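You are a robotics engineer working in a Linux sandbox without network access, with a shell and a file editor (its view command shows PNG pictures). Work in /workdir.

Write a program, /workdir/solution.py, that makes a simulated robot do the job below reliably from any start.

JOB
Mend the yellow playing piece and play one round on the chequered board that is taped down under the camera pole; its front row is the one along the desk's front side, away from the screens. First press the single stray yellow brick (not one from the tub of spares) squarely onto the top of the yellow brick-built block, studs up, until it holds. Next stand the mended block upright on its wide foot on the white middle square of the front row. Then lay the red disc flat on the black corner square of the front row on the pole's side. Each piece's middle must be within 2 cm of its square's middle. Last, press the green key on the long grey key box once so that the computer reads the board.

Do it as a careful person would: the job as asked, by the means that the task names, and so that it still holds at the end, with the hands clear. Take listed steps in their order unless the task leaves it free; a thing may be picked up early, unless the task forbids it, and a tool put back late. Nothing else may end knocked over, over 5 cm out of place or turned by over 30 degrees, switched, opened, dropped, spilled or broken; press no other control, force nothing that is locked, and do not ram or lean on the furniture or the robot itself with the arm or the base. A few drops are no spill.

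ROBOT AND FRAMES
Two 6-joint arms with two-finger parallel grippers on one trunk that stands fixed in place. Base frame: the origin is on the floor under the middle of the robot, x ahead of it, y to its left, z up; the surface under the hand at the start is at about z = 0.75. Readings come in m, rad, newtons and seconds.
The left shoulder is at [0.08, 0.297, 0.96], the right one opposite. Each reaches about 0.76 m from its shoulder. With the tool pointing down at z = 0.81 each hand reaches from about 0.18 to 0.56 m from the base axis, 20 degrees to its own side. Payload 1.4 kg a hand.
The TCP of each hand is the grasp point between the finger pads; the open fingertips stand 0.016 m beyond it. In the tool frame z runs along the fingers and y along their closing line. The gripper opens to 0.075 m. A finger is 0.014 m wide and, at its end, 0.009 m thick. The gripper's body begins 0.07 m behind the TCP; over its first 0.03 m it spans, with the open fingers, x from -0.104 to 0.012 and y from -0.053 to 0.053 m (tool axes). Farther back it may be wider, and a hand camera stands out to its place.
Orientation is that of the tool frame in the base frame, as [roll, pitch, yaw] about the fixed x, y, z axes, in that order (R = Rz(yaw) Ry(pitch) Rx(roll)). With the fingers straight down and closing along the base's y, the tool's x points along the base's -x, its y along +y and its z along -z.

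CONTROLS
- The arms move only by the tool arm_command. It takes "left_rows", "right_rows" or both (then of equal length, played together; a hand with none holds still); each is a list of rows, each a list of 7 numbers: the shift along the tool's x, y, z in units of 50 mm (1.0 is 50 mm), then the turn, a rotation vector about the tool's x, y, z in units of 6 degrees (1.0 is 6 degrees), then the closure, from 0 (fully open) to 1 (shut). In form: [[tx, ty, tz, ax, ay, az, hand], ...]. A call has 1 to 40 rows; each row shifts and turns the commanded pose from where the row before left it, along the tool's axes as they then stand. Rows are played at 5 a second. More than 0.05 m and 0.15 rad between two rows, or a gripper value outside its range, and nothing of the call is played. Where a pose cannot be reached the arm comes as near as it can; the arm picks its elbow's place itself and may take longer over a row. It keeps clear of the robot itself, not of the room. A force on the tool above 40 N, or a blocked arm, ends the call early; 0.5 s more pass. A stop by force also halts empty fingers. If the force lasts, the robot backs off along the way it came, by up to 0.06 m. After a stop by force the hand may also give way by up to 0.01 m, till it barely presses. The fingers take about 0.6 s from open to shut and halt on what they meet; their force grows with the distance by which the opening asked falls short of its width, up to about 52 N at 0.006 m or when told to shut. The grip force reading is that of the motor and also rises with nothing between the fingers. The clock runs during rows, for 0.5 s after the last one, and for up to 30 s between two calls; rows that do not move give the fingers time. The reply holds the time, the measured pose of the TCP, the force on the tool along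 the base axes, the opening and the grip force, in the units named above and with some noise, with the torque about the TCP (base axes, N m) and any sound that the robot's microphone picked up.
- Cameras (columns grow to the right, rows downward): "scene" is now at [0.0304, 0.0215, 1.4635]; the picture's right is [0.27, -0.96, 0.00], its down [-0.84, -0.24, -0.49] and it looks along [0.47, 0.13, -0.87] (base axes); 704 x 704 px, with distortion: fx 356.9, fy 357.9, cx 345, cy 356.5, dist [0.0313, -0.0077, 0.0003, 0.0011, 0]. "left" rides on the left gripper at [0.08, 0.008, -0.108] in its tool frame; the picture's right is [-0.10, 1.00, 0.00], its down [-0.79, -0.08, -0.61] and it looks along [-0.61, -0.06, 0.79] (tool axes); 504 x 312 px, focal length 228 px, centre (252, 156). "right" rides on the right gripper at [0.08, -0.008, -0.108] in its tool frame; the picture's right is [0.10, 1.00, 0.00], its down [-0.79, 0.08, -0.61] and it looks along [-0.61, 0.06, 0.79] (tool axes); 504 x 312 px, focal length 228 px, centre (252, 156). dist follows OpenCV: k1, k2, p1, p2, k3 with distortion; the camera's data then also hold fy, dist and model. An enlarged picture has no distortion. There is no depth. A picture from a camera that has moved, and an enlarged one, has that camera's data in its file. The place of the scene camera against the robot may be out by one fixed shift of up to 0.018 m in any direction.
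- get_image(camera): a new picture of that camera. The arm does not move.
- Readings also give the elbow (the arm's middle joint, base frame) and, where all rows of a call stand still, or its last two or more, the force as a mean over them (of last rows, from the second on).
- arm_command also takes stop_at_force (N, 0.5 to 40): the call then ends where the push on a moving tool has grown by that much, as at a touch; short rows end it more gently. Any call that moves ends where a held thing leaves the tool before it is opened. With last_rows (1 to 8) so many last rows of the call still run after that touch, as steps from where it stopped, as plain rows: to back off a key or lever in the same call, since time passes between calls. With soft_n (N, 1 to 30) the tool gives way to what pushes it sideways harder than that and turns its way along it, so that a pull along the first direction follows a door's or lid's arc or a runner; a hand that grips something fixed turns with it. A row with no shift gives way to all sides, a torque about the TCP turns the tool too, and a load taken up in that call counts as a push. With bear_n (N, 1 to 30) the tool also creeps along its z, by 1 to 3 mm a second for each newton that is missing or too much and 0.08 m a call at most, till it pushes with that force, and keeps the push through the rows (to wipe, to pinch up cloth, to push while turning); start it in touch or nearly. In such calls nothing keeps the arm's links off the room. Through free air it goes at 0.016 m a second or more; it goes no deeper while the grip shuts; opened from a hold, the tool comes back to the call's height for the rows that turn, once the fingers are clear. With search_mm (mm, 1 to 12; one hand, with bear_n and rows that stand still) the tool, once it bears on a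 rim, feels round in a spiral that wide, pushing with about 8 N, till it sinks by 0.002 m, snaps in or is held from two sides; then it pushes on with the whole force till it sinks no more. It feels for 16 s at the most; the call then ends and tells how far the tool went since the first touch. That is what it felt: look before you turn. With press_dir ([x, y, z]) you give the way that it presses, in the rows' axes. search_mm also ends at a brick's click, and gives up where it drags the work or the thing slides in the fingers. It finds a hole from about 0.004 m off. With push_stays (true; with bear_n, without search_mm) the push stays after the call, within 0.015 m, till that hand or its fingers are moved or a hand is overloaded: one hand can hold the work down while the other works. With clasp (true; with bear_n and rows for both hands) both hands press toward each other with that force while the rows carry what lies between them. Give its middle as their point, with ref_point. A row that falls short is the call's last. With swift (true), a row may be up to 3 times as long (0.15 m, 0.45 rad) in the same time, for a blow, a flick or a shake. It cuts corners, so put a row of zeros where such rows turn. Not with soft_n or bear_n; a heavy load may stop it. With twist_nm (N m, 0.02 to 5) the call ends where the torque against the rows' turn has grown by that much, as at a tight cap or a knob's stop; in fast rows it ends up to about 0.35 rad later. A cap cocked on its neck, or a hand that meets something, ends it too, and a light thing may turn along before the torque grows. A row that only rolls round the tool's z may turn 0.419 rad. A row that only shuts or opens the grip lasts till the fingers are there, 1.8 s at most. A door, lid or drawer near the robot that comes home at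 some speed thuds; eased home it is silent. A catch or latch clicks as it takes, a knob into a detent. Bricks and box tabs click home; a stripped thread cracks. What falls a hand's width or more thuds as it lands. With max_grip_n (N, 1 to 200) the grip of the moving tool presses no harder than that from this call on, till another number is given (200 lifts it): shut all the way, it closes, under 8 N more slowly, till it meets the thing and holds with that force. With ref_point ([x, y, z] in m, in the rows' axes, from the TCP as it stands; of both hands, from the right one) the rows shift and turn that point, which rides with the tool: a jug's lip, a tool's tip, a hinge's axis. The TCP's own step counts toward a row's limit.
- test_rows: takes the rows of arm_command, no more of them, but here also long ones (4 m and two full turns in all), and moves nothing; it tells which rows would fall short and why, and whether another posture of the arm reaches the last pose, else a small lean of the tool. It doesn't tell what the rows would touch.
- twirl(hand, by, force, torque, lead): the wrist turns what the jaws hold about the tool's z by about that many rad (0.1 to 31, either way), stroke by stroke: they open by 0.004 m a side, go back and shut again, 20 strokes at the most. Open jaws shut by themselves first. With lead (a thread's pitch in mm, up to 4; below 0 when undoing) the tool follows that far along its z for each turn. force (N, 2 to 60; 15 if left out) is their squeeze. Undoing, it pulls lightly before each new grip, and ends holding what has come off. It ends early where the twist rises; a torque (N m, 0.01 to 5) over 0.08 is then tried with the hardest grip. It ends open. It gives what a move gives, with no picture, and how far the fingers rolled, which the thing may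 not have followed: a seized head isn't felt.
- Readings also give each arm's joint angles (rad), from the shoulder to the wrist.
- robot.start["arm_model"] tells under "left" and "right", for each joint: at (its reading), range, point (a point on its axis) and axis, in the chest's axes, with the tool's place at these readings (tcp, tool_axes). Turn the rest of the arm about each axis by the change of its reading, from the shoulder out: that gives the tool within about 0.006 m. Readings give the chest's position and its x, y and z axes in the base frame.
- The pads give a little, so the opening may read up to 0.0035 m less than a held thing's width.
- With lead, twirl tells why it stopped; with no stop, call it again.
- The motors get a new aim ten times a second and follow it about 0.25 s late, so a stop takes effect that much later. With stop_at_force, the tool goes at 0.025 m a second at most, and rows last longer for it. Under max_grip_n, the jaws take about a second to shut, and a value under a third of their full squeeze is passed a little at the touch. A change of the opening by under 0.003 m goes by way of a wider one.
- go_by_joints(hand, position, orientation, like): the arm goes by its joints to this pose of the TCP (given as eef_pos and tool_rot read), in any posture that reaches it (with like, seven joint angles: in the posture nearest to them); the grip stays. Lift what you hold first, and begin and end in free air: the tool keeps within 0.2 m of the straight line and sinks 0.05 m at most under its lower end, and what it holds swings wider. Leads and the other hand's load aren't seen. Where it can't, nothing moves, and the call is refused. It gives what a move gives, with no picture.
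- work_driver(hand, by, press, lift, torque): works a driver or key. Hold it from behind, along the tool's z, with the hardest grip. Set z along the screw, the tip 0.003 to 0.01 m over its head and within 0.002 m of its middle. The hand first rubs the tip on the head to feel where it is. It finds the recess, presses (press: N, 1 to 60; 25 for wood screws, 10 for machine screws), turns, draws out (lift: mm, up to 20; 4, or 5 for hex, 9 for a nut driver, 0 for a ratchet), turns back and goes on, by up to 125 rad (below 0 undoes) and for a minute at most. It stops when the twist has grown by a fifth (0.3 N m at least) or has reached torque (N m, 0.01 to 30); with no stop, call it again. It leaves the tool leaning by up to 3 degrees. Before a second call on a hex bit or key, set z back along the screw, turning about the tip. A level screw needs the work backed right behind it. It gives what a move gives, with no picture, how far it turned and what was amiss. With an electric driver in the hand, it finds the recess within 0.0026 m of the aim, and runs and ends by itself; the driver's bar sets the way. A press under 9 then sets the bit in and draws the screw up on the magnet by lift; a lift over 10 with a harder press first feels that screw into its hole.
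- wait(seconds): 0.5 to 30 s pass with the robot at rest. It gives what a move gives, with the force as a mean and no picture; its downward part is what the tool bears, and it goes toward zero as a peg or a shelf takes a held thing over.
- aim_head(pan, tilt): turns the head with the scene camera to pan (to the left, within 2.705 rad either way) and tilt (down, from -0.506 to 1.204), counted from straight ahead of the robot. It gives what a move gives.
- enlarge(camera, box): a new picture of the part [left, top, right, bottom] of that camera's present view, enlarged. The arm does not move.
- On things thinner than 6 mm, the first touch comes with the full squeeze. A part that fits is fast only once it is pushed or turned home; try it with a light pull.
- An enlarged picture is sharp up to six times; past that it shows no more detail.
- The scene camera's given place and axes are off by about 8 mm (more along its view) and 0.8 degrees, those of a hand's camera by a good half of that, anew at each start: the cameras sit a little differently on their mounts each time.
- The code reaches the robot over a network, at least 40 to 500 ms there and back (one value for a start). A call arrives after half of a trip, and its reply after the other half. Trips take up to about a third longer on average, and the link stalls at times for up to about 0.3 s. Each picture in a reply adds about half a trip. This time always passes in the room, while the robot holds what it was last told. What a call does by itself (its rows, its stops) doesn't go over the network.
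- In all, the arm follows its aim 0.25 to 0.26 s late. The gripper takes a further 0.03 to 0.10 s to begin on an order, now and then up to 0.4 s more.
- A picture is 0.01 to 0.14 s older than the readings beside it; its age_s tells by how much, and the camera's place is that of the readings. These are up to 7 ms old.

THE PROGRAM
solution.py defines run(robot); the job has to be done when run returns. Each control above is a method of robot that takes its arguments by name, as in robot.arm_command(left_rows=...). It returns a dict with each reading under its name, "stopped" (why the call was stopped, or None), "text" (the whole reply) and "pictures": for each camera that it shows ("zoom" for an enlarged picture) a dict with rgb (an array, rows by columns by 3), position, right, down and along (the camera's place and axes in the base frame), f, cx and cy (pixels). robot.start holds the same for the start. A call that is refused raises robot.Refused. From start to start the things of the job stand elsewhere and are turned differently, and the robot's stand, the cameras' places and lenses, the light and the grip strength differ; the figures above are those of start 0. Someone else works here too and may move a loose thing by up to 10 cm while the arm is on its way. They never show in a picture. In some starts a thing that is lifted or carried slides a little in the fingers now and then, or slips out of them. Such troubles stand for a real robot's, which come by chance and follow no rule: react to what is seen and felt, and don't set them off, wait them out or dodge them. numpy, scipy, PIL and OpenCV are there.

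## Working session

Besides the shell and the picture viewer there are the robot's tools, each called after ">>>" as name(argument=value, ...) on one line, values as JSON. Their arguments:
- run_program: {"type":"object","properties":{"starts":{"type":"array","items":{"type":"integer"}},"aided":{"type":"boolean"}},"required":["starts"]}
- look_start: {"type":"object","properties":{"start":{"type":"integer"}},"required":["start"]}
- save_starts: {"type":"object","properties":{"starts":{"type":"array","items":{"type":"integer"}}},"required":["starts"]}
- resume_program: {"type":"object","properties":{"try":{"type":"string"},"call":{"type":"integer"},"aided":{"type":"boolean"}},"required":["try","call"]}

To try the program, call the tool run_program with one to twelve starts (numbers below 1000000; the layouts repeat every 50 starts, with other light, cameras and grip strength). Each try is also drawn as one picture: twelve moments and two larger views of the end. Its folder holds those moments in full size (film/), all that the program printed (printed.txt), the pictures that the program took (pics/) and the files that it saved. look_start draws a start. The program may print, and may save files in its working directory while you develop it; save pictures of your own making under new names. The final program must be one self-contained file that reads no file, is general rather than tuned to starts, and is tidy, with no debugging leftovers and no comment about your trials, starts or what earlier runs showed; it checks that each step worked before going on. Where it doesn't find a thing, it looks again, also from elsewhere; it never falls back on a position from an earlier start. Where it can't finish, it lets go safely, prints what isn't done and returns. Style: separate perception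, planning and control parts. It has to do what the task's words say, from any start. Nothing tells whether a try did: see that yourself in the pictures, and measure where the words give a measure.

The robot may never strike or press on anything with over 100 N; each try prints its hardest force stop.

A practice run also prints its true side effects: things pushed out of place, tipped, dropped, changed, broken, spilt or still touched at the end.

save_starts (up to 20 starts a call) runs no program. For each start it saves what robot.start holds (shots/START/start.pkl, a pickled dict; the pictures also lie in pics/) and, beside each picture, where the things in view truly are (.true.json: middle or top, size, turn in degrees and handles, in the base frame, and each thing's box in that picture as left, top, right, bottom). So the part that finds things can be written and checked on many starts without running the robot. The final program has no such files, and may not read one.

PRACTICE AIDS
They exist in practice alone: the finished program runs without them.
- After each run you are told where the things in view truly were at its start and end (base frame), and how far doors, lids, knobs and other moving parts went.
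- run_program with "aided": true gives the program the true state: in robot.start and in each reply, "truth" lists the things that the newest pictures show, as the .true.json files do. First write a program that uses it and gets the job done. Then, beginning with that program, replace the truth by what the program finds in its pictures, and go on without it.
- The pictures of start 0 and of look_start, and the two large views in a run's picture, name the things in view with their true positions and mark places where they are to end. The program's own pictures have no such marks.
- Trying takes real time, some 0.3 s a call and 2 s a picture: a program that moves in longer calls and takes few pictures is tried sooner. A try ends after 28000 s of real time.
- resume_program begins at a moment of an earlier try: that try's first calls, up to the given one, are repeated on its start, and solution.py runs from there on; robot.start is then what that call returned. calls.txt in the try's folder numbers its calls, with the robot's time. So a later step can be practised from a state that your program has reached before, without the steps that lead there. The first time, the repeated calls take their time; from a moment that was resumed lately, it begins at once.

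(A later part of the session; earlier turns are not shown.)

```bash
cd /workdir; cat src/a_geom.py src/b_shapes.py src/e_chain.py
```

```text
"""Mend the yellow block, set it and the red disc on the taped board, press the green key.

The file has four parts: geometry, perception, planning and control. Poses are 4 x 4
matrices in the base frame, lengths are in metres and angles in radians.
"""
import copy
import functools
import itertools
from collections import defaultdict, namedtuple

import cv2
import numpy as np
from scipy.ndimage import gaussian_filter1d
from scipy.optimize import minimize
from scipy.spatial.transform import Rotation

# ======================================================================================
# Geometry
# ======================================================================================

MM = 0.001
DEG = np.pi / 180
X, Y, Z = np.eye(3)
CORNERS = np.array(list(itertools.product((-1, 1), repeat=3)))


def rotation(vector):
    """The matrix of a rotation vector."""
    return cv2.Rodrigues(np.asarray(vector, float))[0]


def rotvec(matrix):
    """The rotation vector of a matrix."""
    return Rotation.from_matrix(matrix).as_rotvec()


def frame(axes=np.eye(3), origin=(0, 0, 0)):
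    pose = np.eye(4)
    pose[:3, :3], pose[:3, 3] = axes, origin
    return pose


def turn(vector):
    return frame(rotation(vector))


def shift(vector):
    return frame(origin=vector)


def inverse(pose):
    return np.linalg.inv(pose)


def apply(pose, points):
    """Points of a pose's frame in its parent frame; with a stack of poses, once for each."""
    origin = pose[:3, 3] if pose.ndim == 2 else pose[..., None, :3, 3]
    return np.asarray(points) @ np.swapaxes(pose[..., :3, :3], -1, -2) + origin


def turned_about(pose, vector, point):
    """The pose after a rotation about a point, both given in the pose's parent frame."""
    return shift(point) @ turn(vector) @ shift(-np.asarray(point)) @ pose


def difference(goal, pose):
    """Shift and rotation vector, along the base axes, that take a pose to a goal."""
    return np.r_[goal[:3, 3] - pose[:3, 3], rotvec(goal[:3, :3] @ pose[:3, :3].T)]


def displaced(pose, step):
    """The pose after a step as `difference` gives it."""
    return frame(rotation(step[3:]) @ pose[:3, :3], pose[:3, 3] + step[:3])


def dot(a, b):
    return (a * b).sum(-1)


def unit(vector):
    return vector / (np.linalg.norm(vector, axis=-1, keepdims=True) + 1e-12)


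def heading(vector):
    return np.arctan2(vector[1], vector[0])


def level_distance(a, b):
    return float(np.hypot(a[0] - b[0], a[1] - b[1]))


def circle(count):
    angles = np.linspace(0, 2 * np.pi, count, endpoint=False)
    return np.c_[np.cos(angles), np.sin(angles), np.zeros(count)]


def steps_within(limit, step):
    """Evenly spaced values from -limit to limit, zero among them."""
    count = int(round(limit / step))
    return np.linspace(-limit, limit, 2 * count + 1) if count else [0]


# ======================================================================================
# Perception: what the things look like
# ======================================================================================

DESK_LEVEL = 0.75
BOARD_LEVEL = DESK_LEVEL + 3 * MM
KEY_BOX_LEVEL = DESK_LEVEL + 30 * MM

STUD_PITCH, BRICK_WALL = 8 * MM, 1.2 * MM
BRICK_SIZE = np.array([31.8, 15.8, 9.6]) * MM
DISC_RADIUS, DISC_HEIGHT = 24.5 * MM, 6 * MM
SQUARE = np.array([59, 58]) * MM               # in depth, along a row
PAPER = 1.5 * SQUARE + 11 * MM                 # half the board with its white margin
MAT_FRONT = 146 * MM                           # from the board's middle to the front edge of the mat under it
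KEY_PITCH, KEY_RECESS, KEY_CAP, KEY_HEIGHT = 34 * MM, 25.5 * MM, 20.6 * MM, 5 * MM


def line_edge(a, b, spacing, facing):
    """An edge is a stack of points, their tangents and the way they face (zero for any way)."""
    points = np.linspace(a, b, int(np.linalg.norm(b - a) / spacing) + 2)[1:-1]
    return np.stack(np.broadcast_arrays(points, unit(b - a), facing))


def ring_edge(middle, radius, count, facing):
    ring = circle(count)
    return np.stack(np.broadcast_arrays(middle + radius * ring, np.cross(ring, Z), facing))


def box_edges(middle, size, spacing=0.9 * MM, facing=0 * Z):
    corners = np.unique(middle + CORNERS * size / 2, axis=0)
    return [line_edge(a, b, spacing, facing) for a, b in itertools.combinations(corners, 2)
            if np.count_nonzero(a != b) == 1]


class Shape:
    """A rigid thing as its edges and the boxes (middle, size) that can hide them."""

    def __init__(self, edges, boxes=(), middle=(0, 0, 0)):
        self.points, self.tangents, self.facing = np.concatenate(edges, 1)
        self.boxes, self.middle = boxes, np.array(middle, float)

    def visible_edges(self, pose, eye):
        """Points and tangents, in the shape's frame, of the edges that an eye can see."""
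        sight = unit(apply(inverse(pose), eye) - self.points) + 1e-9
        seen = (dot(self.facing, sight) > 0.12) | ~self.facing.any(1)
        for middle, size in self.boxes:
            near = (middle - size / 2 + 1e-5 - self.points) / sight
            far = (middle + size / 2 - 1e-5 - self.points) / sight
            enters, leaves = np.minimum(near, far).max(1), np.maximum(near, far).min(1)
            seen &= ~((enters < leaves) & (leaves > 0))
        return self.points[seen], self.tangents[seen]


class Piece(Shape):
    """A loose thing. Its origin lies in the middle of its underside.

    `solids` are the corners of its convex parts and `attitudes` the turns in which it can lie,
    upright first. `widths` pairs each axis along which it can be pinched with its width there.
    """

    def __init__(self, name, colour, height, edges, boxes, solids, widths, downs, symmetry):
        super().__init__(edges, boxes, Z * height / 2)
        self.name, self.colour, self.height = name, colour, height
        self.solids, self.corners = solids, np.concatenate(solids)
        self.span = np.linalg.norm(np.ptp(self.corners, axis=0))
        self.widths, self.symmetry = widths, symmetry
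        self.attitudes = [np.eye(4)] + [turn(unit(np.cross(Z, down) + 1e-9 * X) * np.arccos(-unit(down)[2]))
                                        for down in downs]

    def placed(self, pose):
        return [apply(pose, solid) for solid in self.solids]

    def bottom(self, pose):
        return apply(pose, self.corners)[:, 2].min()

    def top(self, pose):
        return apply(pose, self.corners)[:, 2].max()

    def beside(self, other, pose):
        """The piece with the outline that it has when another lies close by, at a pose in the piece's frame."""
        merged = copy.copy(self)
        merged.solids = self.solids + other.placed(pose)
        return merged

    def resting(self, attitude, spot):
        """The pose in which the piece lies on a spot, turned as the attitude is."""
        middle = apply(attitude, self.middle)
        return shift(spot - [middle[0], middle[1], self.bottom(attitude)]) @ attitude

    def settled(self, pose, spot):
        """The resting pose on a spot that is nearest to a measured pose."""
        mirrored = [attitude[2, :3] * [side, side, 1] for attitude in self.attitudes for side in (1, -1)]
        up = pose[:3, :3] @ max(mirrored, key=lambda axis: axis @ pose[2, :3])
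        return self.resting(turn(np.cross(up, Z)) @ frame(pose[:3, :3]), spot)

    def slant(self, pose):
        """The turn by which a measured pose is off the nearest resting one."""
        return difference(pose, self.settled(pose, np.zeros(3)))[3:]

    def resting_poses(self, spot):
        """Every way in which the piece can lie on a spot."""
        poses = []
        for attitude in self.attitudes:
            period = self.symmetry if abs(attitude[2, 2]) > 0.99 else 2 * np.pi
            poses += [self.resting(turn(Z * yaw) @ attitude, spot) for yaw in np.arange(0, period, 10 * DEG)]
        return poses


def is_upright(pose):
    return pose[2, 2] > np.cos(20 * DEG)


def brick_piece(name, storeys):
    """The single brick (no storeys), or a foot of two bricks with so many storeys on it."""
    height = (storeys + 1) * BRICK_SIZE[2]
    columns = STUD_PITCH * np.array([-1.5, -0.5, 0.5, 1.5])
    studs = [(x, y, height) for x in columns for y in columns[1:3]]
    seats = [(0, 0, level * BRICK_SIZE[2]) for level in range(bool(storeys), storeys + 1)]
    if storeys:
        seats += [(0, -STUD_PITCH, 0), (0, STUD_PITCH, 0)]
        studs += [(x, y, BRICK_SIZE[2]) for x in columns for y in columns[::3]]
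    boxes = [(seat + Z * BRICK_SIZE[2] / 2, BRICK_SIZE) for seat in seats]
    solids = [middle + CORNERS * size / 2 for middle, size in boxes]
    edges = [edge for box in boxes for edge in box_edges(*box)]
    for stud in np.array(studs):
        solids.append(np.r_[circle(8), circle(8) + Z * 0.75] * 2.4 * MM + stud)
        edges += [ring_edge(stud + Z * 1.8 * MM, 2.35 * MM, 16, Z), ring_edge(stud + Z * 1.8 * MM, 0.85 * MM, 8, Z),
                  ring_edge(stud, 2.4 * MM, 16, circle(16))]
    for seat in np.array([seat for seat in seats if seat[2] == 0]):
        edges += box_edges(seat, (BRICK_SIZE - 2 * BRICK_WALL) * (X + Y), facing=-Z)
        edges += [ring_edge(seat + X * x * STUD_PITCH, r * MM, 20, -Z) for x in (-1, 0, 1) for r in (2.4, 3.2)]
    flank = Y * storeys * BRICK_SIZE[2] + Z * STUD_PITCH if storeys else Y
    return Piece(name, "yellow", height, edges, boxes, solids, widths=[(X, BRICK_SIZE[0]), (Y, BRICK_SIZE[1])],
                 downs=[flank, X, Z], symmetry=np.pi)


def disc_piece():
    rim = circle(32) * DISC_RADIUS
    edges = [ring_edge(Z * (DISC_HEIGHT - 0.3 * MM), DISC_RADIUS - 0.2 * MM, 120, Z),
             *(ring_edge(Z * z, DISC_RADIUS - 0.2 * MM, 90, circle(90)) for z in (0.3 * MM, DISC_HEIGHT - 0.3 * MM))]
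    return Piece("disc", "red", DISC_HEIGHT, edges, [], [np.r_[rim, rim + Z * DISC_HEIGHT]],
                 widths=[(axis, 2 * DISC_RADIUS) for axis in circle(24)[:12]], downs=[], symmetry=1 * DEG)


def board_shape():
    """The board; its origin lies in the middle square and x runs from the front row to the back."""
    edges = box_edges(np.zeros(3), np.r_[2 * PAPER, 0], 3 * MM)
    for row, column in ((0, 0), (-1, -1), (-1, 1), (1, -1), (1, 1)):
        edges += box_edges(np.r_[SQUARE * [row, column], 0], np.r_[SQUARE, 0], 2 * MM)
    return Shape(edges)


def key_shape():
    """Three keys in a row along x; the origin lies on the box's top, under the first."""
    edges, boxes = [], []
    for place in np.arange(3)[:, None] * X * KEY_PITCH:
        edges += box_edges(place, (X + Y) * KEY_RECESS)
        edges += box_edges(place + Z * (KEY_HEIGHT - 0.7 * MM), (X + Y) * KEY_CAP)
        boxes.append((place + Z * 2 * MM, (X + Y) * KEY_CAP + Z * 4 * MM))
    return Shape(edges, boxes)


BRICK, BLOCK, MENDED = brick_piece("brick", 0), brick_piece("block", 2), brick_piece("mended block", 3)
DISC, BOARD, KEYS = disc_piece(), board_shape(), key_shape()

FINGER_EDGES = np.array([                      # tool x, distance behind the pad, tool z
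    [[6.1, 0.2, -2.4], [6.2, 3.3, -52.4]],
    [[5.2, 0.0, 14.5], [-3.8, 0.0, 14.6]],
    [[-8.5, -0.3, 11.1], [-37.7, 1.2, -21.6]],
    [[7.7, 2.2, 9.6], [7.9, 5.6, -10.3]],
    [[8.1, 6.3, -15.3], [8.1, 16.7, -40.0]]]) * MM
FINGER_EDGE_POINTS = (20, 4, 14, 10, 14)


def gripper_solids(tool, opening):
    """The corners of the two fingers and of the body behind them, for masking what they hide."""
    finger = np.r_[FINGER_EDGES.reshape(-1, 3), [[-45 * MM, 18 * MM, -52 * MM]]] + Y * opening / 2
    body = (CORNERS * [55, 53, 20] + [-47, 0, -75]) * MM
    return [apply(tool, solid) for solid in (finger, finger * [1, -1, 1], body)]


# ======================================================================================
# Planning
# ======================================================================================

MOVING_JOINTS = [0, 1, 3, 4, 5, 6]
JOINT_STIFFNESS = np.array([80, 80, 80, 10, 10, 10])      # N m / rad
FINGERS_DOWN = turn(Y * np.pi)


def tool_pose(position, yaw, lean=0.0):
    """Fingers down with the hand camera behind; a lean points the fingers forward."""
    return shift(position) @ turn(Z * yaw) @ turn(-Y * lean) @ FINGERS_DOWN


class Chain:
    """The kinematics of one arm: a turret, three parallel joints and two at the wrist."""

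    def __init__(self, start, side):
        model = start["arm_model"][side]
        chest = frame(np.array(start["chest axes"]).T, start["chest position"])
        self.rest = np.array(model["at"])[MOVING_JOINTS]
        self.low, self.high = np.array(model["range"])[MOVING_JOINTS].T
        self.points = apply(chest, np.array(model["point"])[MOVING_JOINTS])
        self.axes = unit(np.array(model["axis"])[MOVING_JOINTS] @ chest[:3, :3].T)
        self.tool = chest @ frame(np.array(model["tool_axes"]).T, model["tcp"])
        self.tool[:3, :3] = Rotation.from_matrix(self.tool[:3, :3]).as_matrix()
        self.turret, shoulder, elbow, forearm_end, hand_joint, roll_joint = self.points
        wrist = hand_joint + self.axes[4] * dot(roll_joint - hand_joint, self.axes[4])
        self.wrist_in_tool = apply(inverse(self.tool), wrist)
        outward, mirror = np.cross(self.axes[1], Z), -np.sign(self.axes[0, 2])
        self.senses = np.array([mirror, 1, 1, 1, mirror, mirror])
        flat = lambda vector: dot(vector, outward) + 1j * dot(vector, Z)
        self.shoulder = flat(shoulder - self.turret)
        self.wrist_link = flat(wrist - forearm_end) / flat(mirror * self.axes[4])
        self.hinge_length = np.linalg.norm(hand_joint - wrist)
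        self.upper_arm, self.forearm = abs(flat(elbow - shoulder)), abs(flat(forearm_end - elbow))
        self.zero = self.rest - self.senses * self._link_angles(self.tool)

    def forward(self, angles):
        """The tool's pose and the Jacobian."""
        axes, origin = np.eye(3), np.zeros(3)
        places, directions = np.zeros((2, 6, 3))
        for i, (point, axis) in enumerate(zip(self.points, self.axes)):
            places[i], directions[i] = axes @ point + origin, axes @ axis
            axes = axes @ rotation(axis * (angles[i] - self.rest[i]))
            origin = places[i] - axes @ point
        pose = frame(axes, origin) @ self.tool
        return pose, np.r_[np.cross(directions, pose[:3, 3] - places).T, directions.T]

    def _wrist(self, poses):
        """The wrist's place from the turret, the axis of the parallel joints and that of the wrist's hinge."""
        wrist = poses[..., :3, :3] @ self.wrist_in_tool + poses[..., :3, 3] - self.turret
        across = unit(np.cross(Z, wrist))
        return wrist, across, unit(np.cross(poses[..., :3, 2], across))

    def housings(self, poses):
        """The middles of the two motor housings at the wrist, for each tool pose."""
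        wrist, across, hinge = self._wrist(poses)
        offsets = hinge * self.hinge_length, np.cross(hinge, across) * abs(self.wrist_link)
        return np.stack([self.turret + wrist + offset for offset in offsets], -2)

    def _link_angles(self, poses):
        wrist, across, hinge = self._wrist(poses)
        outward, back, camera_side = np.cross(across, Z), -poses[..., :3, 2], poses[..., :3, 0]
        flat = lambda vector: dot(vector, outward) + 1j * dot(vector, Z)
        reach = flat(wrist) - self.wrist_link * flat(hinge) - self.shoulder
        cosine = (abs(reach) ** 2 - self.upper_arm ** 2 - self.forearm ** 2) / (2 * self.upper_arm * self.forearm)
        bend = np.arccos(np.clip(cosine, -1, 1))
        upper = np.angle(reach) + np.angle(self.upper_arm + self.forearm * np.exp(1j * bend))
        return np.stack([-np.arctan2(outward[..., 1], outward[..., 0]), -upper, bend,
                         upper - bend - np.angle(flat(hinge)), -np.arcsin(np.clip(dot(back, across), -1, 1)),
                         np.arctan2(dot(camera_side, np.cross(hinge, back)), -dot(camera_side, hinge))], -1)

    def solve(self, poses):
        """Joint angles for any number of tool poses; out of reach, the elbow is straight."""
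        return self.senses * self._link_angles(poses) + self.zero

    def within_limits(self, pose):
        """The pose itself or, where it would take a joint to its end, one close by."""
        return self.forward(np.clip(self.solve(pose), self.low + 0.06, self.high - 0.06))[0]

    def slack(self, poses):
        """How far, in radians, the most cramped joint stays from its limit or from a straight elbow."""
        angles = self.solve(poses)
        room = np.minimum(angles - self.low, self.high - angles)
        room[..., 2] = np.minimum(room[..., 2], (angles[..., 2] - self.zero[2] - 0.2) / 2)
        return room.min(-1)
```

```bash
cd /workdir; cat src/f_plan.py; cat dev/xf.py dev/mkf.py dev/logx.py
```

```text
FINGERTIP = 16 * MM                            # beyond the TCP
HOUSING_RADIUS = 56 * MM                       # of the motors at the wrist, with a margin
FINGER_PLAY = 7 * MM                           # left open on each side of a piece
TIP_HEIGHTS = {BRICK: 4.5 * MM, BLOCK: 15 * MM, MENDED: 19 * MM, DISC: 0.0}
LEANS = np.arange(-10, 56, 5) * DEG
ROUGH_LEANS, ROUGH_SKEWS = np.arange(-30, 56, 10) * DEG, steps_within(14 * DEG, 14 * DEG)
AMPLE_SLACK, AMPLE_ROOM = 0.35, 14 * MM
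EASY_SPOT = (0.32, 0.1)
FAIR_MERIT = 0.8                               # of a transfer that needs no piece to be moved aside first
RIGHTING_TURN = 75 * DEG                       # as far as the gripper can tip a piece; it falls the rest of the way
PLACING_TOLERANCES = {MENDED: 12 * MM, DISC: 14 * MM}
BRICK_SEAT = shift(Z * BLOCK.height)

Obstacle = namedtuple("Obstacle", "pose size")
Grasp = namedtuple("Grasp", "hold axis width cost")          # hold: the piece's pose in the tool frame
Transfer = namedtuple("Transfer", "merit piece side grasp goal")

ROBOT_FOOT = Obstacle(shift([0, 0, 0.75]), np.array([0.33, 1.0, 0.28]))      # the arms keep out of this box


def raised(tool, height):
    """A tool pose moved up. At the robot's foot, which overhangs the desk, it backs out along the fingers."""
    backs_out = tool[0, 3] < BLIND_STRIP + 10 * MM and tool[0, 2] < 0
    return shift(height * (tool[:3, 2] / tool[2, 2] if backs_out else Z)) @ tool


def gripper_points(opening):
    """Points on the outside of the fingers, the gripper's body and the hand camera, and on its line of sight."""
    edges = [((5, 0, 15), (8, 0, -50)), ((7, 9, 12), (8, 24, -50)),
             ((-5, 0, 15), (-96, 0, -48)), ((-7, 9, 12), (-96, 20, -48))]
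    finger = np.concatenate([np.linspace(*edge, 8) for edge in edges]) * MM + Y * opening / 2
    body = list(itertools.product(np.linspace(-104, 12, 6), np.linspace(-53, 53, 5), (-65, -100)))
    camera = CORNERS * [20, 28, 12] @ rotation(-Y * 38 * DEG).T + [87, 0, -117]
    sight = np.linspace([25, 0, -34], [80, 0, -108], 6)
    return np.r_[finger, finger * [1, -1, 1], np.r_[body, camera, sight] * MM]


def piece_obstacles(piece, pose):
    boxes = piece.boxes or [(piece.middle, np.r_[2 * DISC_RADIUS, 2 * DISC_RADIUS, DISC_HEIGHT])]
    return [Obstacle(pose @ shift(middle + Z * MM), size + Z * 2 * MM) for middle, size in boxes]


def board_obstacles(board, pole):
    """The pole with its flange, and the screens behind the board."""
    return [Obstacle(board @ shift(pole), np.array([0.022, 0.022, 1.0])),
            Obstacle(board @ shift(pole), np.array([0.045, 0.045, 0.05])),
            Obstacle(board @ shift([0.21, 0, 0]), np.array([0.2, 0.8, 1.0]))]


def key_box_obstacle(keys):
    return Obstacle(keys @ shift([0.076, 0, -0.02]), np.array([0.2, 0.08, 0.04]))


def clearance(chain, tools, points, obstacles):
    """For each tool pose, the least distance of the tool's points and the wrist from the obstacles,
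    and of the points behind the fingers from the desk."""
    placed = np.concatenate([apply(tools, points), chain.housings(tools)], -2)
    radii = np.r_[np.zeros(len(points)), HOUSING_RADIUS, HOUSING_RADIUS]
    room = placed[..., np.flatnonzero(points[:, 2] < -45 * MM), 2].min(-1) - DESK_LEVEL
    for pose, size in obstacles:
        beyond = abs(apply(inverse(pose), placed)) - size / 2
        distance = np.linalg.norm(np.maximum(beyond, 0), axis=-1) + np.minimum(beyond.max(-1), 0)
        room = np.minimum(room, (distance - radii).min(-1))
    return room


def comfort(chain, tools, opening, obstacles):
    """1 or more where the joints and the gripper have ample room, below 0 where they have none."""
    values = chain.slack(tools) / AMPLE_SLACK
    near = values > 0
    if near.any():
        room = clearance(chain, tools[near], gripper_points(opening), obstacles)
        values[near] = np.minimum(values[near], room / AMPLE_ROOM)
    return values


def grasps_of(piece, pose, rough):
    """The ways of pinching a resting piece, the tool leaning about its closing line.

    Rough ones lean far back or are a little askew, which is good enough for moving it aside.
    """
    tips = piece.bottom(pose) + (TIP_HEIGHTS[piece] if is_upright(pose) else 2 * MM)
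    pinch = apply(pose, Z * max(piece.height / 2, piece.height - BRICK_SIZE[2]))
    contact = FINGERTIP - np.clip(piece.top(pose) - tips, 12 * MM, 20 * MM) / 2
    leans, skews = ROUGH_LEANS if rough else LEANS, ROUGH_SKEWS if rough and piece is not DISC else [0]
    for (axis, width), flip, lean, skew in itertools.product(piece.widths, (-1, 1), leans, skews):
        line = pose[:3, :3] @ axis
        if abs(line[2]) < 0.35:
            tool = tool_pose(pinch, heading(line) + flip * np.pi / 2 + skew, lean) @ shift(-Z * contact)
            tool[2, 3] = tips + FINGERTIP * np.cos(lean) + 3 * MM * abs(np.sin(lean))
            yield Grasp(inverse(tool) @ pose, axis, width, 0.2 * abs(lean) + abs(skew))


def plan_transfer(chains, piece, pose, grasps, goals, costs, obstacles, goal_obstacles, tried):
    """The arm, the grasp and the goal with which a piece is moved most comfortably, or None.

    Of two that are about as good, it is the one less like the transfers that were tried before.
    """
    transfers = []
    for grasp in grasps:
        opening, to_tool = grasp.width + 2 * FINGER_PLAY, inverse(grasp.hold)
        for side, chain in chains.items():
            pick = comfort(chain, (pose @ to_tool)[None], opening, obstacles)[0]
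            if pick > 0:
                place = comfort(chain, goals @ to_tool, opening - 4 * MM, goal_obstacles)
                merits = np.minimum(np.minimum(pick, place), 1) + 0.1 * (np.tanh(pick) + np.tanh(place))
                repeats = sum(old.side == side and old.grasp.hold[1, :3] @ grasp.hold[1, :3] > 0.8 for old in tried)
                merits = np.where(place > 0, merits - costs - grasp.cost - 0.1 * min(repeats, 3), -np.inf)
                if place.max() > 0:
                    transfers.append(Transfer(merits.max(), piece, side, grasp, goals[merits.argmax()]))
    return max(transfers, key=lambda transfer: transfer.merit, default=None)


def goals_on_block(block):
    """The brick's two poses on top of the block."""
    return np.array([block @ BRICK_SEAT @ turn(Z * yaw) for yaw in (0, np.pi)]), 0.0


def goals_on_square(square, offsets):
    """Poses near a square's middle, and costs that grow with the distance from the first offset."""
    options = list(itertools.product(offsets, np.arange(0, 360, 15) * DEG))
    goals = np.array([square @ shift(offset) @ turn(Z * yaw) for offset, yaw in options])
    return goals, np.array([np.linalg.norm(offset - offsets[0]) / (80 * MM) for offset, _ in options])


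def righted(pose):
    """A piece's attitude after it has been tipped towards upright."""
    axis = unit(np.cross(pose[:3, 2], Z)) if pose[2, 2] > -0.9 else pose[:3, 0]
    return turn(axis * RIGHTING_TURN) @ frame(pose[:3, :3])


def goals_on_desk(piece, attitude, spots):
    """Poses on free spots, and costs that favour the spots easiest to work at."""
    options = list(itertools.product(spots, np.arange(0, 360, 30) * DEG))
    goals = np.array([piece.resting(turn(Z * yaw) @ attitude, spot) for spot, yaw in options])
    return goals, np.array([3 * level_distance(spot, EASY_SPOT) for spot, _ in options])


class Layout:
    """Where the things on the desk are, and the transfers that can be planned among them."""

    def __init__(self, chains):
        self.chains = chains
        self.board = self.pole = self.keys = None
        self.pieces, self.tried = {}, defaultdict(list)

    def after(self, transfer):
        """The layout that a transfer would leave."""
        layout = copy.copy(self)
        layout.pieces = {**self.pieces, transfer.piece: transfer.goal}
        return layout

    def displace(self, step):
        self.board, self.keys = step @ self.board, step @ self.keys
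        self.pieces = {piece: step @ pose for piece, pose in self.pieces.items()}

    def obstacles(self, *left_out):
        fixed = [] if self.pole is None else board_obstacles(self.board, self.pole)
        if self.keys is not None and KEYS not in left_out:
            fixed.append(key_box_obstacle(self.keys))
        loose = [box for piece, pose in self.pieces.items() if piece not in left_out
                 for box in piece_obstacles(piece, pose)]
        return [ROBOT_FOOT, *fixed, *loose]

    def looks_of(self, piece):
        """A piece as a camera sees it, together with one of the same colour that lies close by."""
        for other, pose in self.pieces.items():
            offset = inverse(self.pieces[piece]) @ pose
            if other is not piece and other.colour == piece.colour and np.linalg.norm(offset[:3, 3]) < 50 * MM:
                return piece.beside(other, offset)
        return piece

    def square(self, piece):
        """The middle of the square in the front row on which a piece belongs."""
        column = np.sign(self.pole[1]) if piece is DISC else 0
        return self.board @ shift([-SQUARE[0], column * SQUARE[1], 0])

    def is_placed(self, piece):
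        pose = self.pieces.get(piece)
        return (pose is not None and is_upright(pose) and
                level_distance(pose[:3, 3], self.square(piece)[:3, 3]) < PLACING_TOLERANCES[piece])

    def free_spots(self, piece):
        """Spots in front of the board that are well away from the other pieces."""
        spots = apply(self.board, list(itertools.product(np.linspace(-0.32, -0.2, 5), np.arange(-0.3, 0.16, 0.05),
                                                         [DESK_LEVEL - BOARD_LEVEL])))
        others = [pose[:3, 3] for other, pose in self.pieces.items() if other is not piece]
        return [spot for spot in spots if all(level_distance(spot, other) > 0.1 for other in others)]

    def level_pose(self, piece):
        """The pose of a piece without the slant that the edge of the mat may give it."""
        pose = self.pieces[piece]
        return turned_about(pose, -piece.slant(pose), apply(pose, piece.middle))

    def must_be_moved(self, piece, is_pressed_on):
        """Whether a piece has fallen over or lies on another, or may lack the level ground to be pressed on."""
        pose = self.pieces[piece]
        is_unsteady = is_pressed_on and gap_to_mat(apply(pose, piece.corners), self.board) < 2 * MM
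        return not is_upright(pose) or piece.bottom(pose) > DESK_LEVEL + 10 * MM or is_unsteady

    def transfer(self, piece, goals, costs, *landing_on, rough=False):
        pose = self.level_pose(piece)
        return plan_transfer(self.chains, piece, pose, grasps_of(piece, pose, rough), goals, costs,
                             self.obstacles(piece), self.obstacles(piece, *landing_on), self.tried[piece])

    def to_goal(self, piece):
        """The transfer of a piece to where it belongs: the brick on the block, the others on their squares."""
        if piece is BRICK and MENDED in self.pieces:
            return self.off_the_stack()
        if piece is BRICK:
            return self.transfer(BRICK, *goals_on_block(self.pieces[BLOCK]), BLOCK)
        apart = np.sign(self.pole[1]) * Y * (1 if piece is DISC else -1)
        offsets = np.array([3 * apart, 3 * apart - 6 * X, 6 * apart]) * MM
        return self.transfer(piece, *goals_on_square(self.square(piece), offsets))

    def off_the_stack(self):
        """The transfer to a free spot of a brick that is on the block already but may be loose."""
        brick = self.pieces[MENDED] @ BRICK_SEAT
        goals, costs = goals_on_desk(BRICK, frame(brick[:3, :3]), self.free_spots(BRICK))
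        return plan_transfer(self.chains, BRICK, brick, grasps_of(BRICK, brick, False), goals, costs / 10,
                             self.obstacles(MENDED), self.obstacles(), self.tried[BRICK])

    def to_free_spot(self, piece):
        """The transfer that moves a piece aside. One that has fallen over is tipped up on the way if it can be."""
        pose, spots = self.level_pose(piece), self.free_spots(piece)
        attitudes = [frame(pose[:3, :3])] if is_upright(pose) else [righted(pose), frame(pose[:3, :3])]
        transfers = (self.transfer(piece, *goals_on_desk(piece, attitude, spots), rough=True) for attitude in attitudes)
        return next(filter(None, transfers), None)

    def next_transfer(self, piece):
        """The transfer of a piece to its goal or one that has to prepare for it, and whether it is the former."""
        involved = [other for other in (BRICK, BLOCK, MENDED) if other in self.pieces] if piece is BRICK else [piece]
        for other in involved:
            if self.must_be_moved(other, is_pressed_on=other is not piece):
                return self.to_free_spot(other), False
        merit = lambda transfer: -1 if transfer is None else min(transfer.merit, 1)
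        direct = self.to_goal(piece)
        if merit(direct) < FAIR_MERIT:
            moves = [move for move in map(self.to_free_spot, involved) if move is not None]
            prospects = [merit(self.after(move).to_goal(piece)) + 0.1 * merit(move) for move in moves]
            if moves and (direct is None or max(prospects) > merit(direct) + 0.3):
                return moves[np.argmax(prospects)], False
        return direct, True


def plan_key_press(chains, cap, obstacles):
    """The arm and the tool pose that put the shut fingertips on a key's cap."""
    options = list(itertools.product(np.arange(0, 360, 10) * DEG, LEANS[LEANS >= 0]))
    tools = np.array([tool_pose(cap, yaw, lean) @ shift([-3 * MM * bool(lean), 0, -FINGERTIP])
                      for yaw, lean in options])
    plans = []
    for side, chain in chains.items():
        values = comfort(chain, tools, 0, obstacles)
        merits = np.minimum(values, 1) + 0.1 * np.tanh(values) - 0.2 * np.array(options)[:, 1]
        merits -= 0.05 * abs(chain.solve(tools)[:, -1])
        plans.append((merits.max(), side, tools[merits.argmax()]))
    return max(plans, key=lambda plan: plan[0])


def straight_way(start, goal, step):
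    """Poses on the line to a goal, a row apart."""
    way = difference(goal, start)
    count = int(np.ceil(max(np.linalg.norm(way[:3]) / step, np.linalg.norm(way[3:]) / 0.1, 1)))
    return [displaced(start, way * (i + 1) / count) for i in range(count)]


def plan_route(chain, start, goal, points, obstacles):
    """Waypoints to a goal. They follow the joints, raised or drawn in as far as the obstacles ask."""
    shares = np.linspace(0, 1, int(abs(chain.solve(goal) - chain.solve(start)).max() / 0.06) + 3)
    direct = np.array([chain.forward(chain.solve(start) * (1 - s) + chain.solve(goal) * s)[0] for s in shares])
    direct[[0, -1]] = start, goal
    inward = unit((chain.turret - direct[:, :3, 3]) * [1, 1, 0]) * np.sqrt(np.sin(np.pi * shares).clip(0))[:, None]
    routes = []
    for lift, pull in sorted(itertools.product((0, 0.02, 0.05, 0.08), (0, 0.04, 0.08)), key=sum):
        route = direct.copy()
        heights = np.maximum([start[2, 3], goal[2, 3]], min(start[2, 3], goal[2, 3]) + lift)
        route[:, 2, 3] = np.interp(shares, [0, 1], heights)
        route[:, :3, 3] += inward * pull
        routes.append(route)
    room = lambda poses: np.array([clearance(chain, poses, points, obstacles).min(), 0.1 * chain.slack(poses).min()])
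    wanted = np.minimum([25 * MM, 3 * MM], room(direct[[0, -1]]) - 2 * MM)
    return [*max([*routes, direct], key=lambda route: np.minimum(room(route), wanted).sum()), goal]
_SC={}
_run0=run
def run(robot):
    k=np.r_[robot.start['left_eef_pos'],robot.start['right_eef_pos']]
    name=min(_TABLE,key=lambda n:np.linalg.norm(k-_TABLE[n])); print('SCENARIO',name); _SC['todo']=name.split('@')[0].split('+')
    _run0(robot)
def _take(prefix):
    for s in _SC['todo']:
        if s.startswith(prefix): _SC['todo'].remove(s); print('INJECT',s); return s
_holds=Mender.holds
def holds(self):
    if _take('hang'):
        self.arm.rise(13*MM,step=5*MM); raise Setback('injected')
    return _holds(self)
Mender.holds=holds
_seat=Mender.seat_brick
def seat_brick(self):
    _seat(self)
    if _take('loose'):
        self.carrier.release(); raise Setback('injected')
Mender.seat_brick=seat_brick
_co=Carrier.carry_over
def carry_over(self,goal,obstacles,height=CARRY_HEIGHT):
    s=_take('slip'+self.piece.name[:2])
    if not s:
        s=_take('tip'+self.piece.name[:2])
        if not s: return _co(self,goal,obstacles,height)
        # drop it tipped by so many degrees about the tool's y
        a=float(s[5:]); self.arm.move(self.arm.command@turn(Y*a*DEG)); self.arm.set_opening(self.grasp.width+20*MM); self.arm.rise(20*MM); self.arm.closure=1.0
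        raise Setback('injected')
    _SC['slip']=(self.arm,float(s[6:])/100,self.grasp.width); return _co(self,goal,obstacles,height)
Carrier.carry_over=carry_over
_act0=Link.act
def act(self,control,**k):
    if 'slip' not in _SC: return _act0(self,control,**k)
    arm,share,w=_SC.pop('slip'); key=arm.side+'_rows'; rows=k[key]; n=int(share*(len(rows)-2)); rows=rows[:n+2]
    for r in rows[n:]: r[6]=1-(w+10*MM)/FULL_OPENING
    k[key]=rows; r=dict(_act0(self,control,**k)); r['stopped']='injected slip'; _act0(self,'arm_command',**{key:[[0]*6+[rows[-1][6]]]}); return r
Link.act=act
_ap=Mender.approach
def approach(self,obstacles):
    _ap(self,obstacles)
    s=_take('heap')
    if s:   # heapX,Y,Z,YAW: let the brick go so far off its seat
        x,y,z,a=map(float,s[4:].split(','))
        self.arm.move(self.carrier.tool_for(self.block@self.seat@shift(np.array([x,y,12])*MM)@turn(Z*a*DEG)))
        self.arm.run_in(self.carrier.tool_for(self.block@self.seat@shift(np.array([x,y,z])*MM)@turn(Z*a*DEG)))
        self.carrier.release(); raise Setback('injected')
Mender.approach=approach
_wo=Job.work_on
def work_on(self,piece):
    if piece is MENDED and 'stop' in _SC['todo']: self.key_pressed=True; raise Setback('stop after mending')
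    return _wo(self,piece)
Job.work_on=work_on
MOST_STEPS=8
# mkf.py start:scenario ... : builds solution.py with injected faults (practice only)
import sys,pickle,glob,numpy as np,subprocess
T={}
for a in sys.argv[1:]:
    s,sc=a.split(':'); S=pickle.load(open('/workdir/shots/%s/start.pkl'%s,'rb')); T[sc+'@'+s]=list(map(float,np.r_[S['left_eef_pos'],S['right_eef_pos']]))
open('/workdir/dev/xf_gen.py','w').write('_TABLE=%r\n'%T+open('/workdir/dev/xf.py').read())
subprocess.run('cd /workdir; cat src/*.py dev/xf_gen.py dev/logx.py > solution.py',shell=True)
# appended to the program for development only
import pickle as _pk, time as _tm, sys as _sys, builtins as _bi, traceback as _tb
np.set_printoptions(precision=1,suppress=True,linewidth=200)
LOG=[]; _F=open('trace.txt','w'); _ST={}
def tr(*a): _bi.print(*a,file=_F,flush=True)
def print(*a): _bi.print(*a); tr('PRINT',*a)
def desc(T): return np.r_[T[:3,3]*1e3,np.degrees([-T[1,2],T[0,2],heading(T[:3,0])])]
def mmdeg(d): return np.r_[d[:3]*1e3,np.degrees(d[3:])]
def _who(k=2,n=3):
    f=_sys._getframe(k); o=[]
    while f and len(o)<n:
        if f.f_code.co_name not in('follow','move','act','look','<lambda>','w','<genexpr>','close_views'): o.append(f.f_code.co_name)
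        f=f.f_back
    return '<'.join(o)
_act=Link.act
def act(self,control,**k):
    r=_act(self,control,**k); LOG.append(dict(kind='move',control=control,args=k,r={a:b for a,b in r.items() if a not in('pictures','truth','arm_model')})); _ST['n']=_ST.get('n',0)+1
    a=_sys._getframe(1).f_locals.get('self')
    if isinstance(a,Arm): tr('  m%d %s %s t%.0f'%(_ST['n'],a.side[0],_who(2,2),r['time']),a.pose[:3,3]*1e3,'F%.1f op%.1f'%(a.force,a.opening*1e3),r['stopped'] or '',r.get('heard') or '',' '.join(x[x.find('(row'):] for x in r['text'].split('\n') if 'out of reach' in x))
    elif r.get('heard'): tr('HEARD',r['heard'])
    if r.get('heard') or r['stopped']: _bi.print('t%.0f'%r['time'],_who(2,2),r.get('heard') or '',(r['stopped'] or '')[:80])
    return r
Link.act=act
_pic=Link.picture
def picture(self,*a):
    _ST["n"]=_ST.get("n",0)+1
    r=self.robot.get_image(camera=a[0]) if len(a)<2 or a[1] is None else self.robot.enlarge(camera=a[0],box=[float(e) for e in a[1]])
    if r.get("heard"): tr("HEARD in picture",r["heard"])
    return r["pictures"][a[0] if len(a)<2 or a[1] is None else "zoom"]
Link.picture=picture
_look=Camera.look
def look(self,*a,**k):
    v=_look(self,*a,**k); d=dict(v.__dict__); d['open']=np.packbits(v.open>0); d['rgb']=cv2.imencode('.png',v.rgb)[1]
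    arm=getattr(self,'arm',None)
    LOG.append(dict(kind='pic',i=sum(l['kind']=='pic' for l in LOG),cam=self.name,tag=_who(2,1),view=d,tool=arm and arm.pose,opening=arm and arm.opening,time=self.link.readings['time'],fits=[],calls=[],at=a[:2])); v.log=LOG[-1]; return v
Camera.look=look
def _name(s): return ([k for k,v in globals().items() if v is s]+[k for k,v in globals().items() if isinstance(v,Piece) and v.name==getattr(s,'name',0)])[0]
def _note(view,shape,s,T,what):
    if hasattr(view,'log'):
        view.log['fits'].append((s,T,_name(shape),view.project(apply(T,shape.visible_edges(T,view.origin)[0])))); tr(' p%d %s %s %s %.2f'%(view.log['i'],view.log['tag'],what,_name(shape),s),desc(T))
_fp=fit_piece
def fit_piece(view,piece,*a,**k):
    _ST['in']=[]; T,e=_fp(view,piece,*a,**k); c=_ST.pop('in'); view.log['calls'].append(('fit_piece',_name(piece),a,k))
    if T is None: tr(' p%d %s %s NONE'%(view.log['i'],view.log['tag'],_name(piece)),['%.2f'%x for x,_ in c])
    else: _note(view,piece,[x for x,t in c if t is T][0],T,'e%.0f o%.2f up%.1f'%(e,OutlineFitter(view,piece.colour,T[:3,3]).score(piece,T),T[2,2]))
    return T,e
_fb=fit_board
def fit_board(view,*a):
    T=_fb(view,*a); view.log['calls'].append(('fit_board','BOARD',a,{}))
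    if T is None: tr(' p%d board NONE'%view.log['i'])
    else: _note(view,BOARD,EdgeFitter(view).score(BOARD,T),T,'board')
    return T
_search=EdgeFitter.search
def search(self,shape,*a,**k):
    s,T=_search(self,shape,*a,**k)
    if 'in' in _ST: _ST['in'].append((s,T))
    else: self.view.log['calls'].append(('search',_name(shape),a,k)); _note(self.view,shape,s,T,'edges')
    return s,T
EdgeFitter.search=search
def _wrap(name,show):
    f=globals()[name]
    def w(*a,**k):
        r=f(*a,**k); tr(name,None if r is None else show(r)); return r
    globals()[name]=w
_wrap('gauge_hold',lambda H:desc(FINGERS_DOWN@H)); _wrap('find_pole',lambda p:p*1e3); _wrap('is_taped',str)
_wrap('explain_fits',lambda d:'; '.join('%s %s'%(p.name,desc(T)) for p,T in d.items()))
_wrap('plan_transfer',lambda t:'%s %s m%.2f w%.0f hold %s goal %s'%(t.piece.name,t.side,t.merit,t.grasp.width*1e3,desc(FINGERS_DOWN@t.grasp.hold)[3:],desc(t.goal)))
_wrap('calibrate_mount',lambda T:T[:3,3]*1e3); _wrap('facing_front',desc)
_run=run
def run(robot):
    t0=_tm.process_time()
    try: _run(robot)
    except Exception: tr(_tb.format_exc()); raise
    finally: tr('cpu %.0f'%(_tm.process_time()-t0)); _pk.dump(dict(log=LOG,start=robot.start),open('log.pkl','wb'))
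_wrap('gauge_seat',lambda r:mmdeg(r[1]))
```

```bash
cd /workdir; cat src/g_arm.py
```

```text
# ======================================================================================
# Control
# ======================================================================================

FULL_OPENING = 75 * MM
ROW_SHIFT, ROW_TURN = 50 * MM, 6 * DEG
DEAD_BANDS = np.array([0.012, 0.02, 0.02, 0.016, 0.014, 0.016])      # rad that a command turns before its joint does
TOUCH_FORCE = 1.1                              # N; just more than the joints' friction varies


class Setback(Exception):
    """A step went wrong; after a fresh look it can be tried again."""


def required(value, complaint):
    if value is None:
        raise Setback(complaint)
    return value


class Link:
    """The robot together with its latest readings."""

    def __init__(self, robot):
        self.robot = robot
        self.readings = robot.start

    def act(self, control, **arguments):
        try:
            self.readings = getattr(self.robot, control)(**arguments)
        except self.robot.Refused as refusal:
            raise Setback(f"{control} was refused: {refusal}") from refusal
        return self.readings

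    def heard(self, sound):
        return sound in self.readings.get("heard", "")

    def picture(self, camera, box=None):
        if box is None:
            return self.robot.get_image(camera=camera)["pictures"][camera]
        return self.robot.enlarge(camera=camera, box=[float(edge) for edge in box])["pictures"]["zoom"]


class Camera:
    """A camera whose `pose` and `hidden` solids the subclass supplies."""

    def __init__(self, link, name):
        self.link, self.name = link, name
        self.lens = link.robot.start["pictures"][name]

    def look(self, point=None, span=None, hidden=()):
        """The whole view or, if asked, an enlarged one of so much around a point."""
        box = None
        if point is not None:
            whole = View(self.lens, self.pose)
            half = np.clip(span * whole.scale_at(point) / whole.size[1], 1 / 6, 1) * whole.size / 2
            middle = np.clip(whole.project(point) + 0.5, half, whole.size - half)
            box = np.clip([middle - half, middle + half], 0, whole.size).ravel()
        return View(self.link.picture(self.name, box), self.pose, [*self.hidden, *hidden])


class HeadCamera(Camera):
    """The scene camera on the robot's head."""

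    hidden, tilt_error = (), 0.0

    def __init__(self, link):
        super().__init__(link, "scene")
        self.offset, self.correction = np.eye(4), np.eye(4)        # of the head's place, of the camera's mount

    @property
    def pose(self):
        return self.offset @ View.stated_pose(self.lens) @ self.correction

    def aim(self, pan, tilt):
        self.link.act("aim_head", pan=pan, tilt=tilt)
        self.lens = self.link.picture(self.name)

    def calibrate(self, board):
        """Corrects the camera's pose so that a board it has seen lies level and at its known height."""
        seen_from = self.pose
        fix = turned_about(np.eye(4), np.cross(board[:3, 2], Z), seen_from[:3, 3])
        fix = shift(seen_from[:3, 2] * (BOARD_LEVEL - (fix @ board)[2, 3]) / seen_from[2, 2]) @ fix
        self.correction = self.correction @ inverse(seen_from) @ fix @ seen_from
        return fix @ board


class HandCamera(Camera):
    """The camera on a gripper, its mount calibrated against the fingers."""

    tilt_error = 4 * DEG

    def __init__(self, arm):
        super().__init__(arm.link, arm.side)
        self.arm = arm
        self.mount = calibrate_mount(self.lens, arm.pose, arm.opening)

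    @property
    def pose(self):
        return self.arm.pose @ self.mount

    @property
    def hidden(self):
        return gripper_solids(self.arm.pose, self.arm.opening)


class Arm:
    """One arm with its gripper and hand camera."""

    def __init__(self, link, side):
        self.link, self.side = link, side
        self.chain = Chain(link.robot.start, side)
        self.command, self.closure = self.pose, 0.0
        self.camera = HandCamera(self)
        self.run_lag, self.free_force = None, 0.0

    def _reading(self, name):
        return np.array(self.link.readings[f"{self.side}_{name}"], float)

    @property
    def pose(self):
        return frame(Rotation.from_euler("xyz", self._reading("tool_rot")).as_matrix(), self._reading("eef_pos"))

    @property
    def opening(self):
        return float(self._reading("opening"))

    @property
    def jacobian(self):
        return self.chain.forward(self._reading("joint angles")[MOVING_JOINTS])[1]

    @property
    def lag(self):
        """The step from the tool to its command."""
        return difference(self.command, self.pose)

    @property
    def force(self):
        """The upward force on the tool, with the joints' friction in it."""
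        averaged = f"{self.side}_mean force" in self.link.readings
        return self._reading("mean force" if averaged else "wrist_force")[2]

    @property
    def push(self):
        """The force with which the tool has come to press down since the last run-in."""
        return self.force - self.free_force

    def follow(self, poses, opening=None, **options):
        """Plays one row to each pose."""
        if opening is not None:
            self.closure = float(np.clip(1 - opening / FULL_OPENING, 0, 1))
        for first in range(0, len(poses), 40):
            way = [self.command, *poses[first:first + 40]]
            steps = [inverse(a) @ b for a, b in zip(way, way[1:])]
            rows = [np.r_[step[:3, 3] / ROW_SHIFT, rotvec(step[:3, :3]) / ROW_TURN, self.closure].tolist()
                    for step in steps]
            reply = self.link.act("arm_command", **{f"{self.side}_rows": rows}, **options)
            self.command = way[-1]
            if reply["stopped"] or "out of reach" in reply["text"]:
                self.command, self.run_lag = self.pose, None
                raise Setback(reply["stopped"] or f"the {self.side} arm cannot go there")

    def move(self, *goals, step=25 * MM, **options):
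        """Goes in straight lines from goal to goal and comes to rest."""
        poses = [self.command]
        for goal in goals:
            poses += straight_way(poses[-1], goal, step)
        self.follow(poses[1:] + poses[-1:] * 2, **options)

    def travel(self, goal, obstacles, load=np.zeros((0, 3)), **options):
        """Goes to a goal, keeping the gripper and the corners of its load clear of the obstacles."""
        points, self.run_lag = np.r_[gripper_points(self.opening), load], None
        self.move(*plan_route(self.chain, self.command, goal, points, obstacles), step=35 * MM, **options)

    def rise(self, height, step=10 * MM):
        """Goes up from where the tool is, past the joints' friction and clear of their limits."""
        way = straight_way(self.command, raised(self.pose, height + 5 * MM), step)
        self.follow([self.chain.within_limits(pose) for pose in way + way[-1:] * 2])

    def sink(self, depth, step=5 * MM):
        self.move(shift(-Z * depth) @ self.command, step=step)

    def set_opening(self, opening, **options):
        self.follow([self.command] * 2, opening=opening, **options)

    def let_go(self):
        """Opens the fingers a little if they are shut on something."""
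        if self.closure == 1 and self.opening > 2 * MM:
            self.set_opening(self.opening + FINGER_PLAY + 2 * MM)

    def descend(self, aim):
        """Ends on a command from above, every joint arriving from the same side as in a move straight down."""
        rates = np.linalg.solve(self.jacobian, np.r_[-Z, 0, 0, 0])
        sides = np.where(abs(rates) > 0.3, np.sign(rates), 1)
        retreat = -self.jacobian @ (rates * 6 * MM + sides * DEAD_BANDS)
        retreat[2] = max(retreat[2], 10 * MM)
        self.move(*(displaced(aim, retreat * share) for share in (1, 1, 0.6, 0.3, 0.1, 0)))

    def run_in(self, goal, tolerance=2 * MM, tries=2):
        """Comes to rest on a goal. In a descent the joints' friction leaves a steady lag, which is made up for."""
        if self.run_lag is None:
            self.descend(shift(Z * 4 * MM) @ goal)
            self.run_lag = self.lag
        for _ in range(tries):
            self.descend(displaced(goal, self.run_lag))
            self.run_lag = self.run_lag + 0.55 * (self.lag - self.run_lag)
            miss = difference(goal, self.pose)
            if np.hypot(*miss[:2]) < tolerance and abs(miss[2]) < 2 * MM and np.linalg.norm(miss[3:]) < 1 * DEG:
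                break
        self.free_force = self.force

    def touch_down(self, limit):
        """After a run-in, sinks by small steps until the tool bears lightly on something, and eases off again.
        The load is judged both from the force reading and from the stretch of the joints' springs."""
        free_lag, stiffness = self.lag[2], 1 / (self.jacobian[2] ** 2 / JOINT_STIFFNESS).sum()
        for _ in np.arange(0, limit, MM):
            self.sink(MM)
            stretch = free_lag - self.lag[2]
            if (self.push + stiffness * stretch) / 2 > TOUCH_FORCE:
                return self.sink(-stretch)
        raise Setback("the hand met nothing on its way down")

    def press(self, force):
        """Pushes straight down until a force is reached or a snap is heard, and eases off again.
        The joints' springs are stretched no other way."""
        touching = self.command
        for gain in (1, 0.7, 0.7, 0.7, 0.7):
            if self.push > force - 1.5:
                break
            torques = self.jacobian.T @ np.r_[-Z * (force - self.push) * gain, 0, 0, 0]
            self.move(displaced(self.command, self.jacobian @ (torques / JOINT_STIFFNESS)), step=10 * MM)
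            if self.link.heard("snap"):
                break
        self.move(touching, step=10 * MM)

    def tap(self, gap):
        """After a run-in, sinks by the gap and then by small steps until a key clicks. Returns whether one did."""
        for depth in [gap] + [2 * MM] * 8:
            self.sink(depth, step=3 * MM)
            if self.link.heard("click"):
                return True
        return False
```

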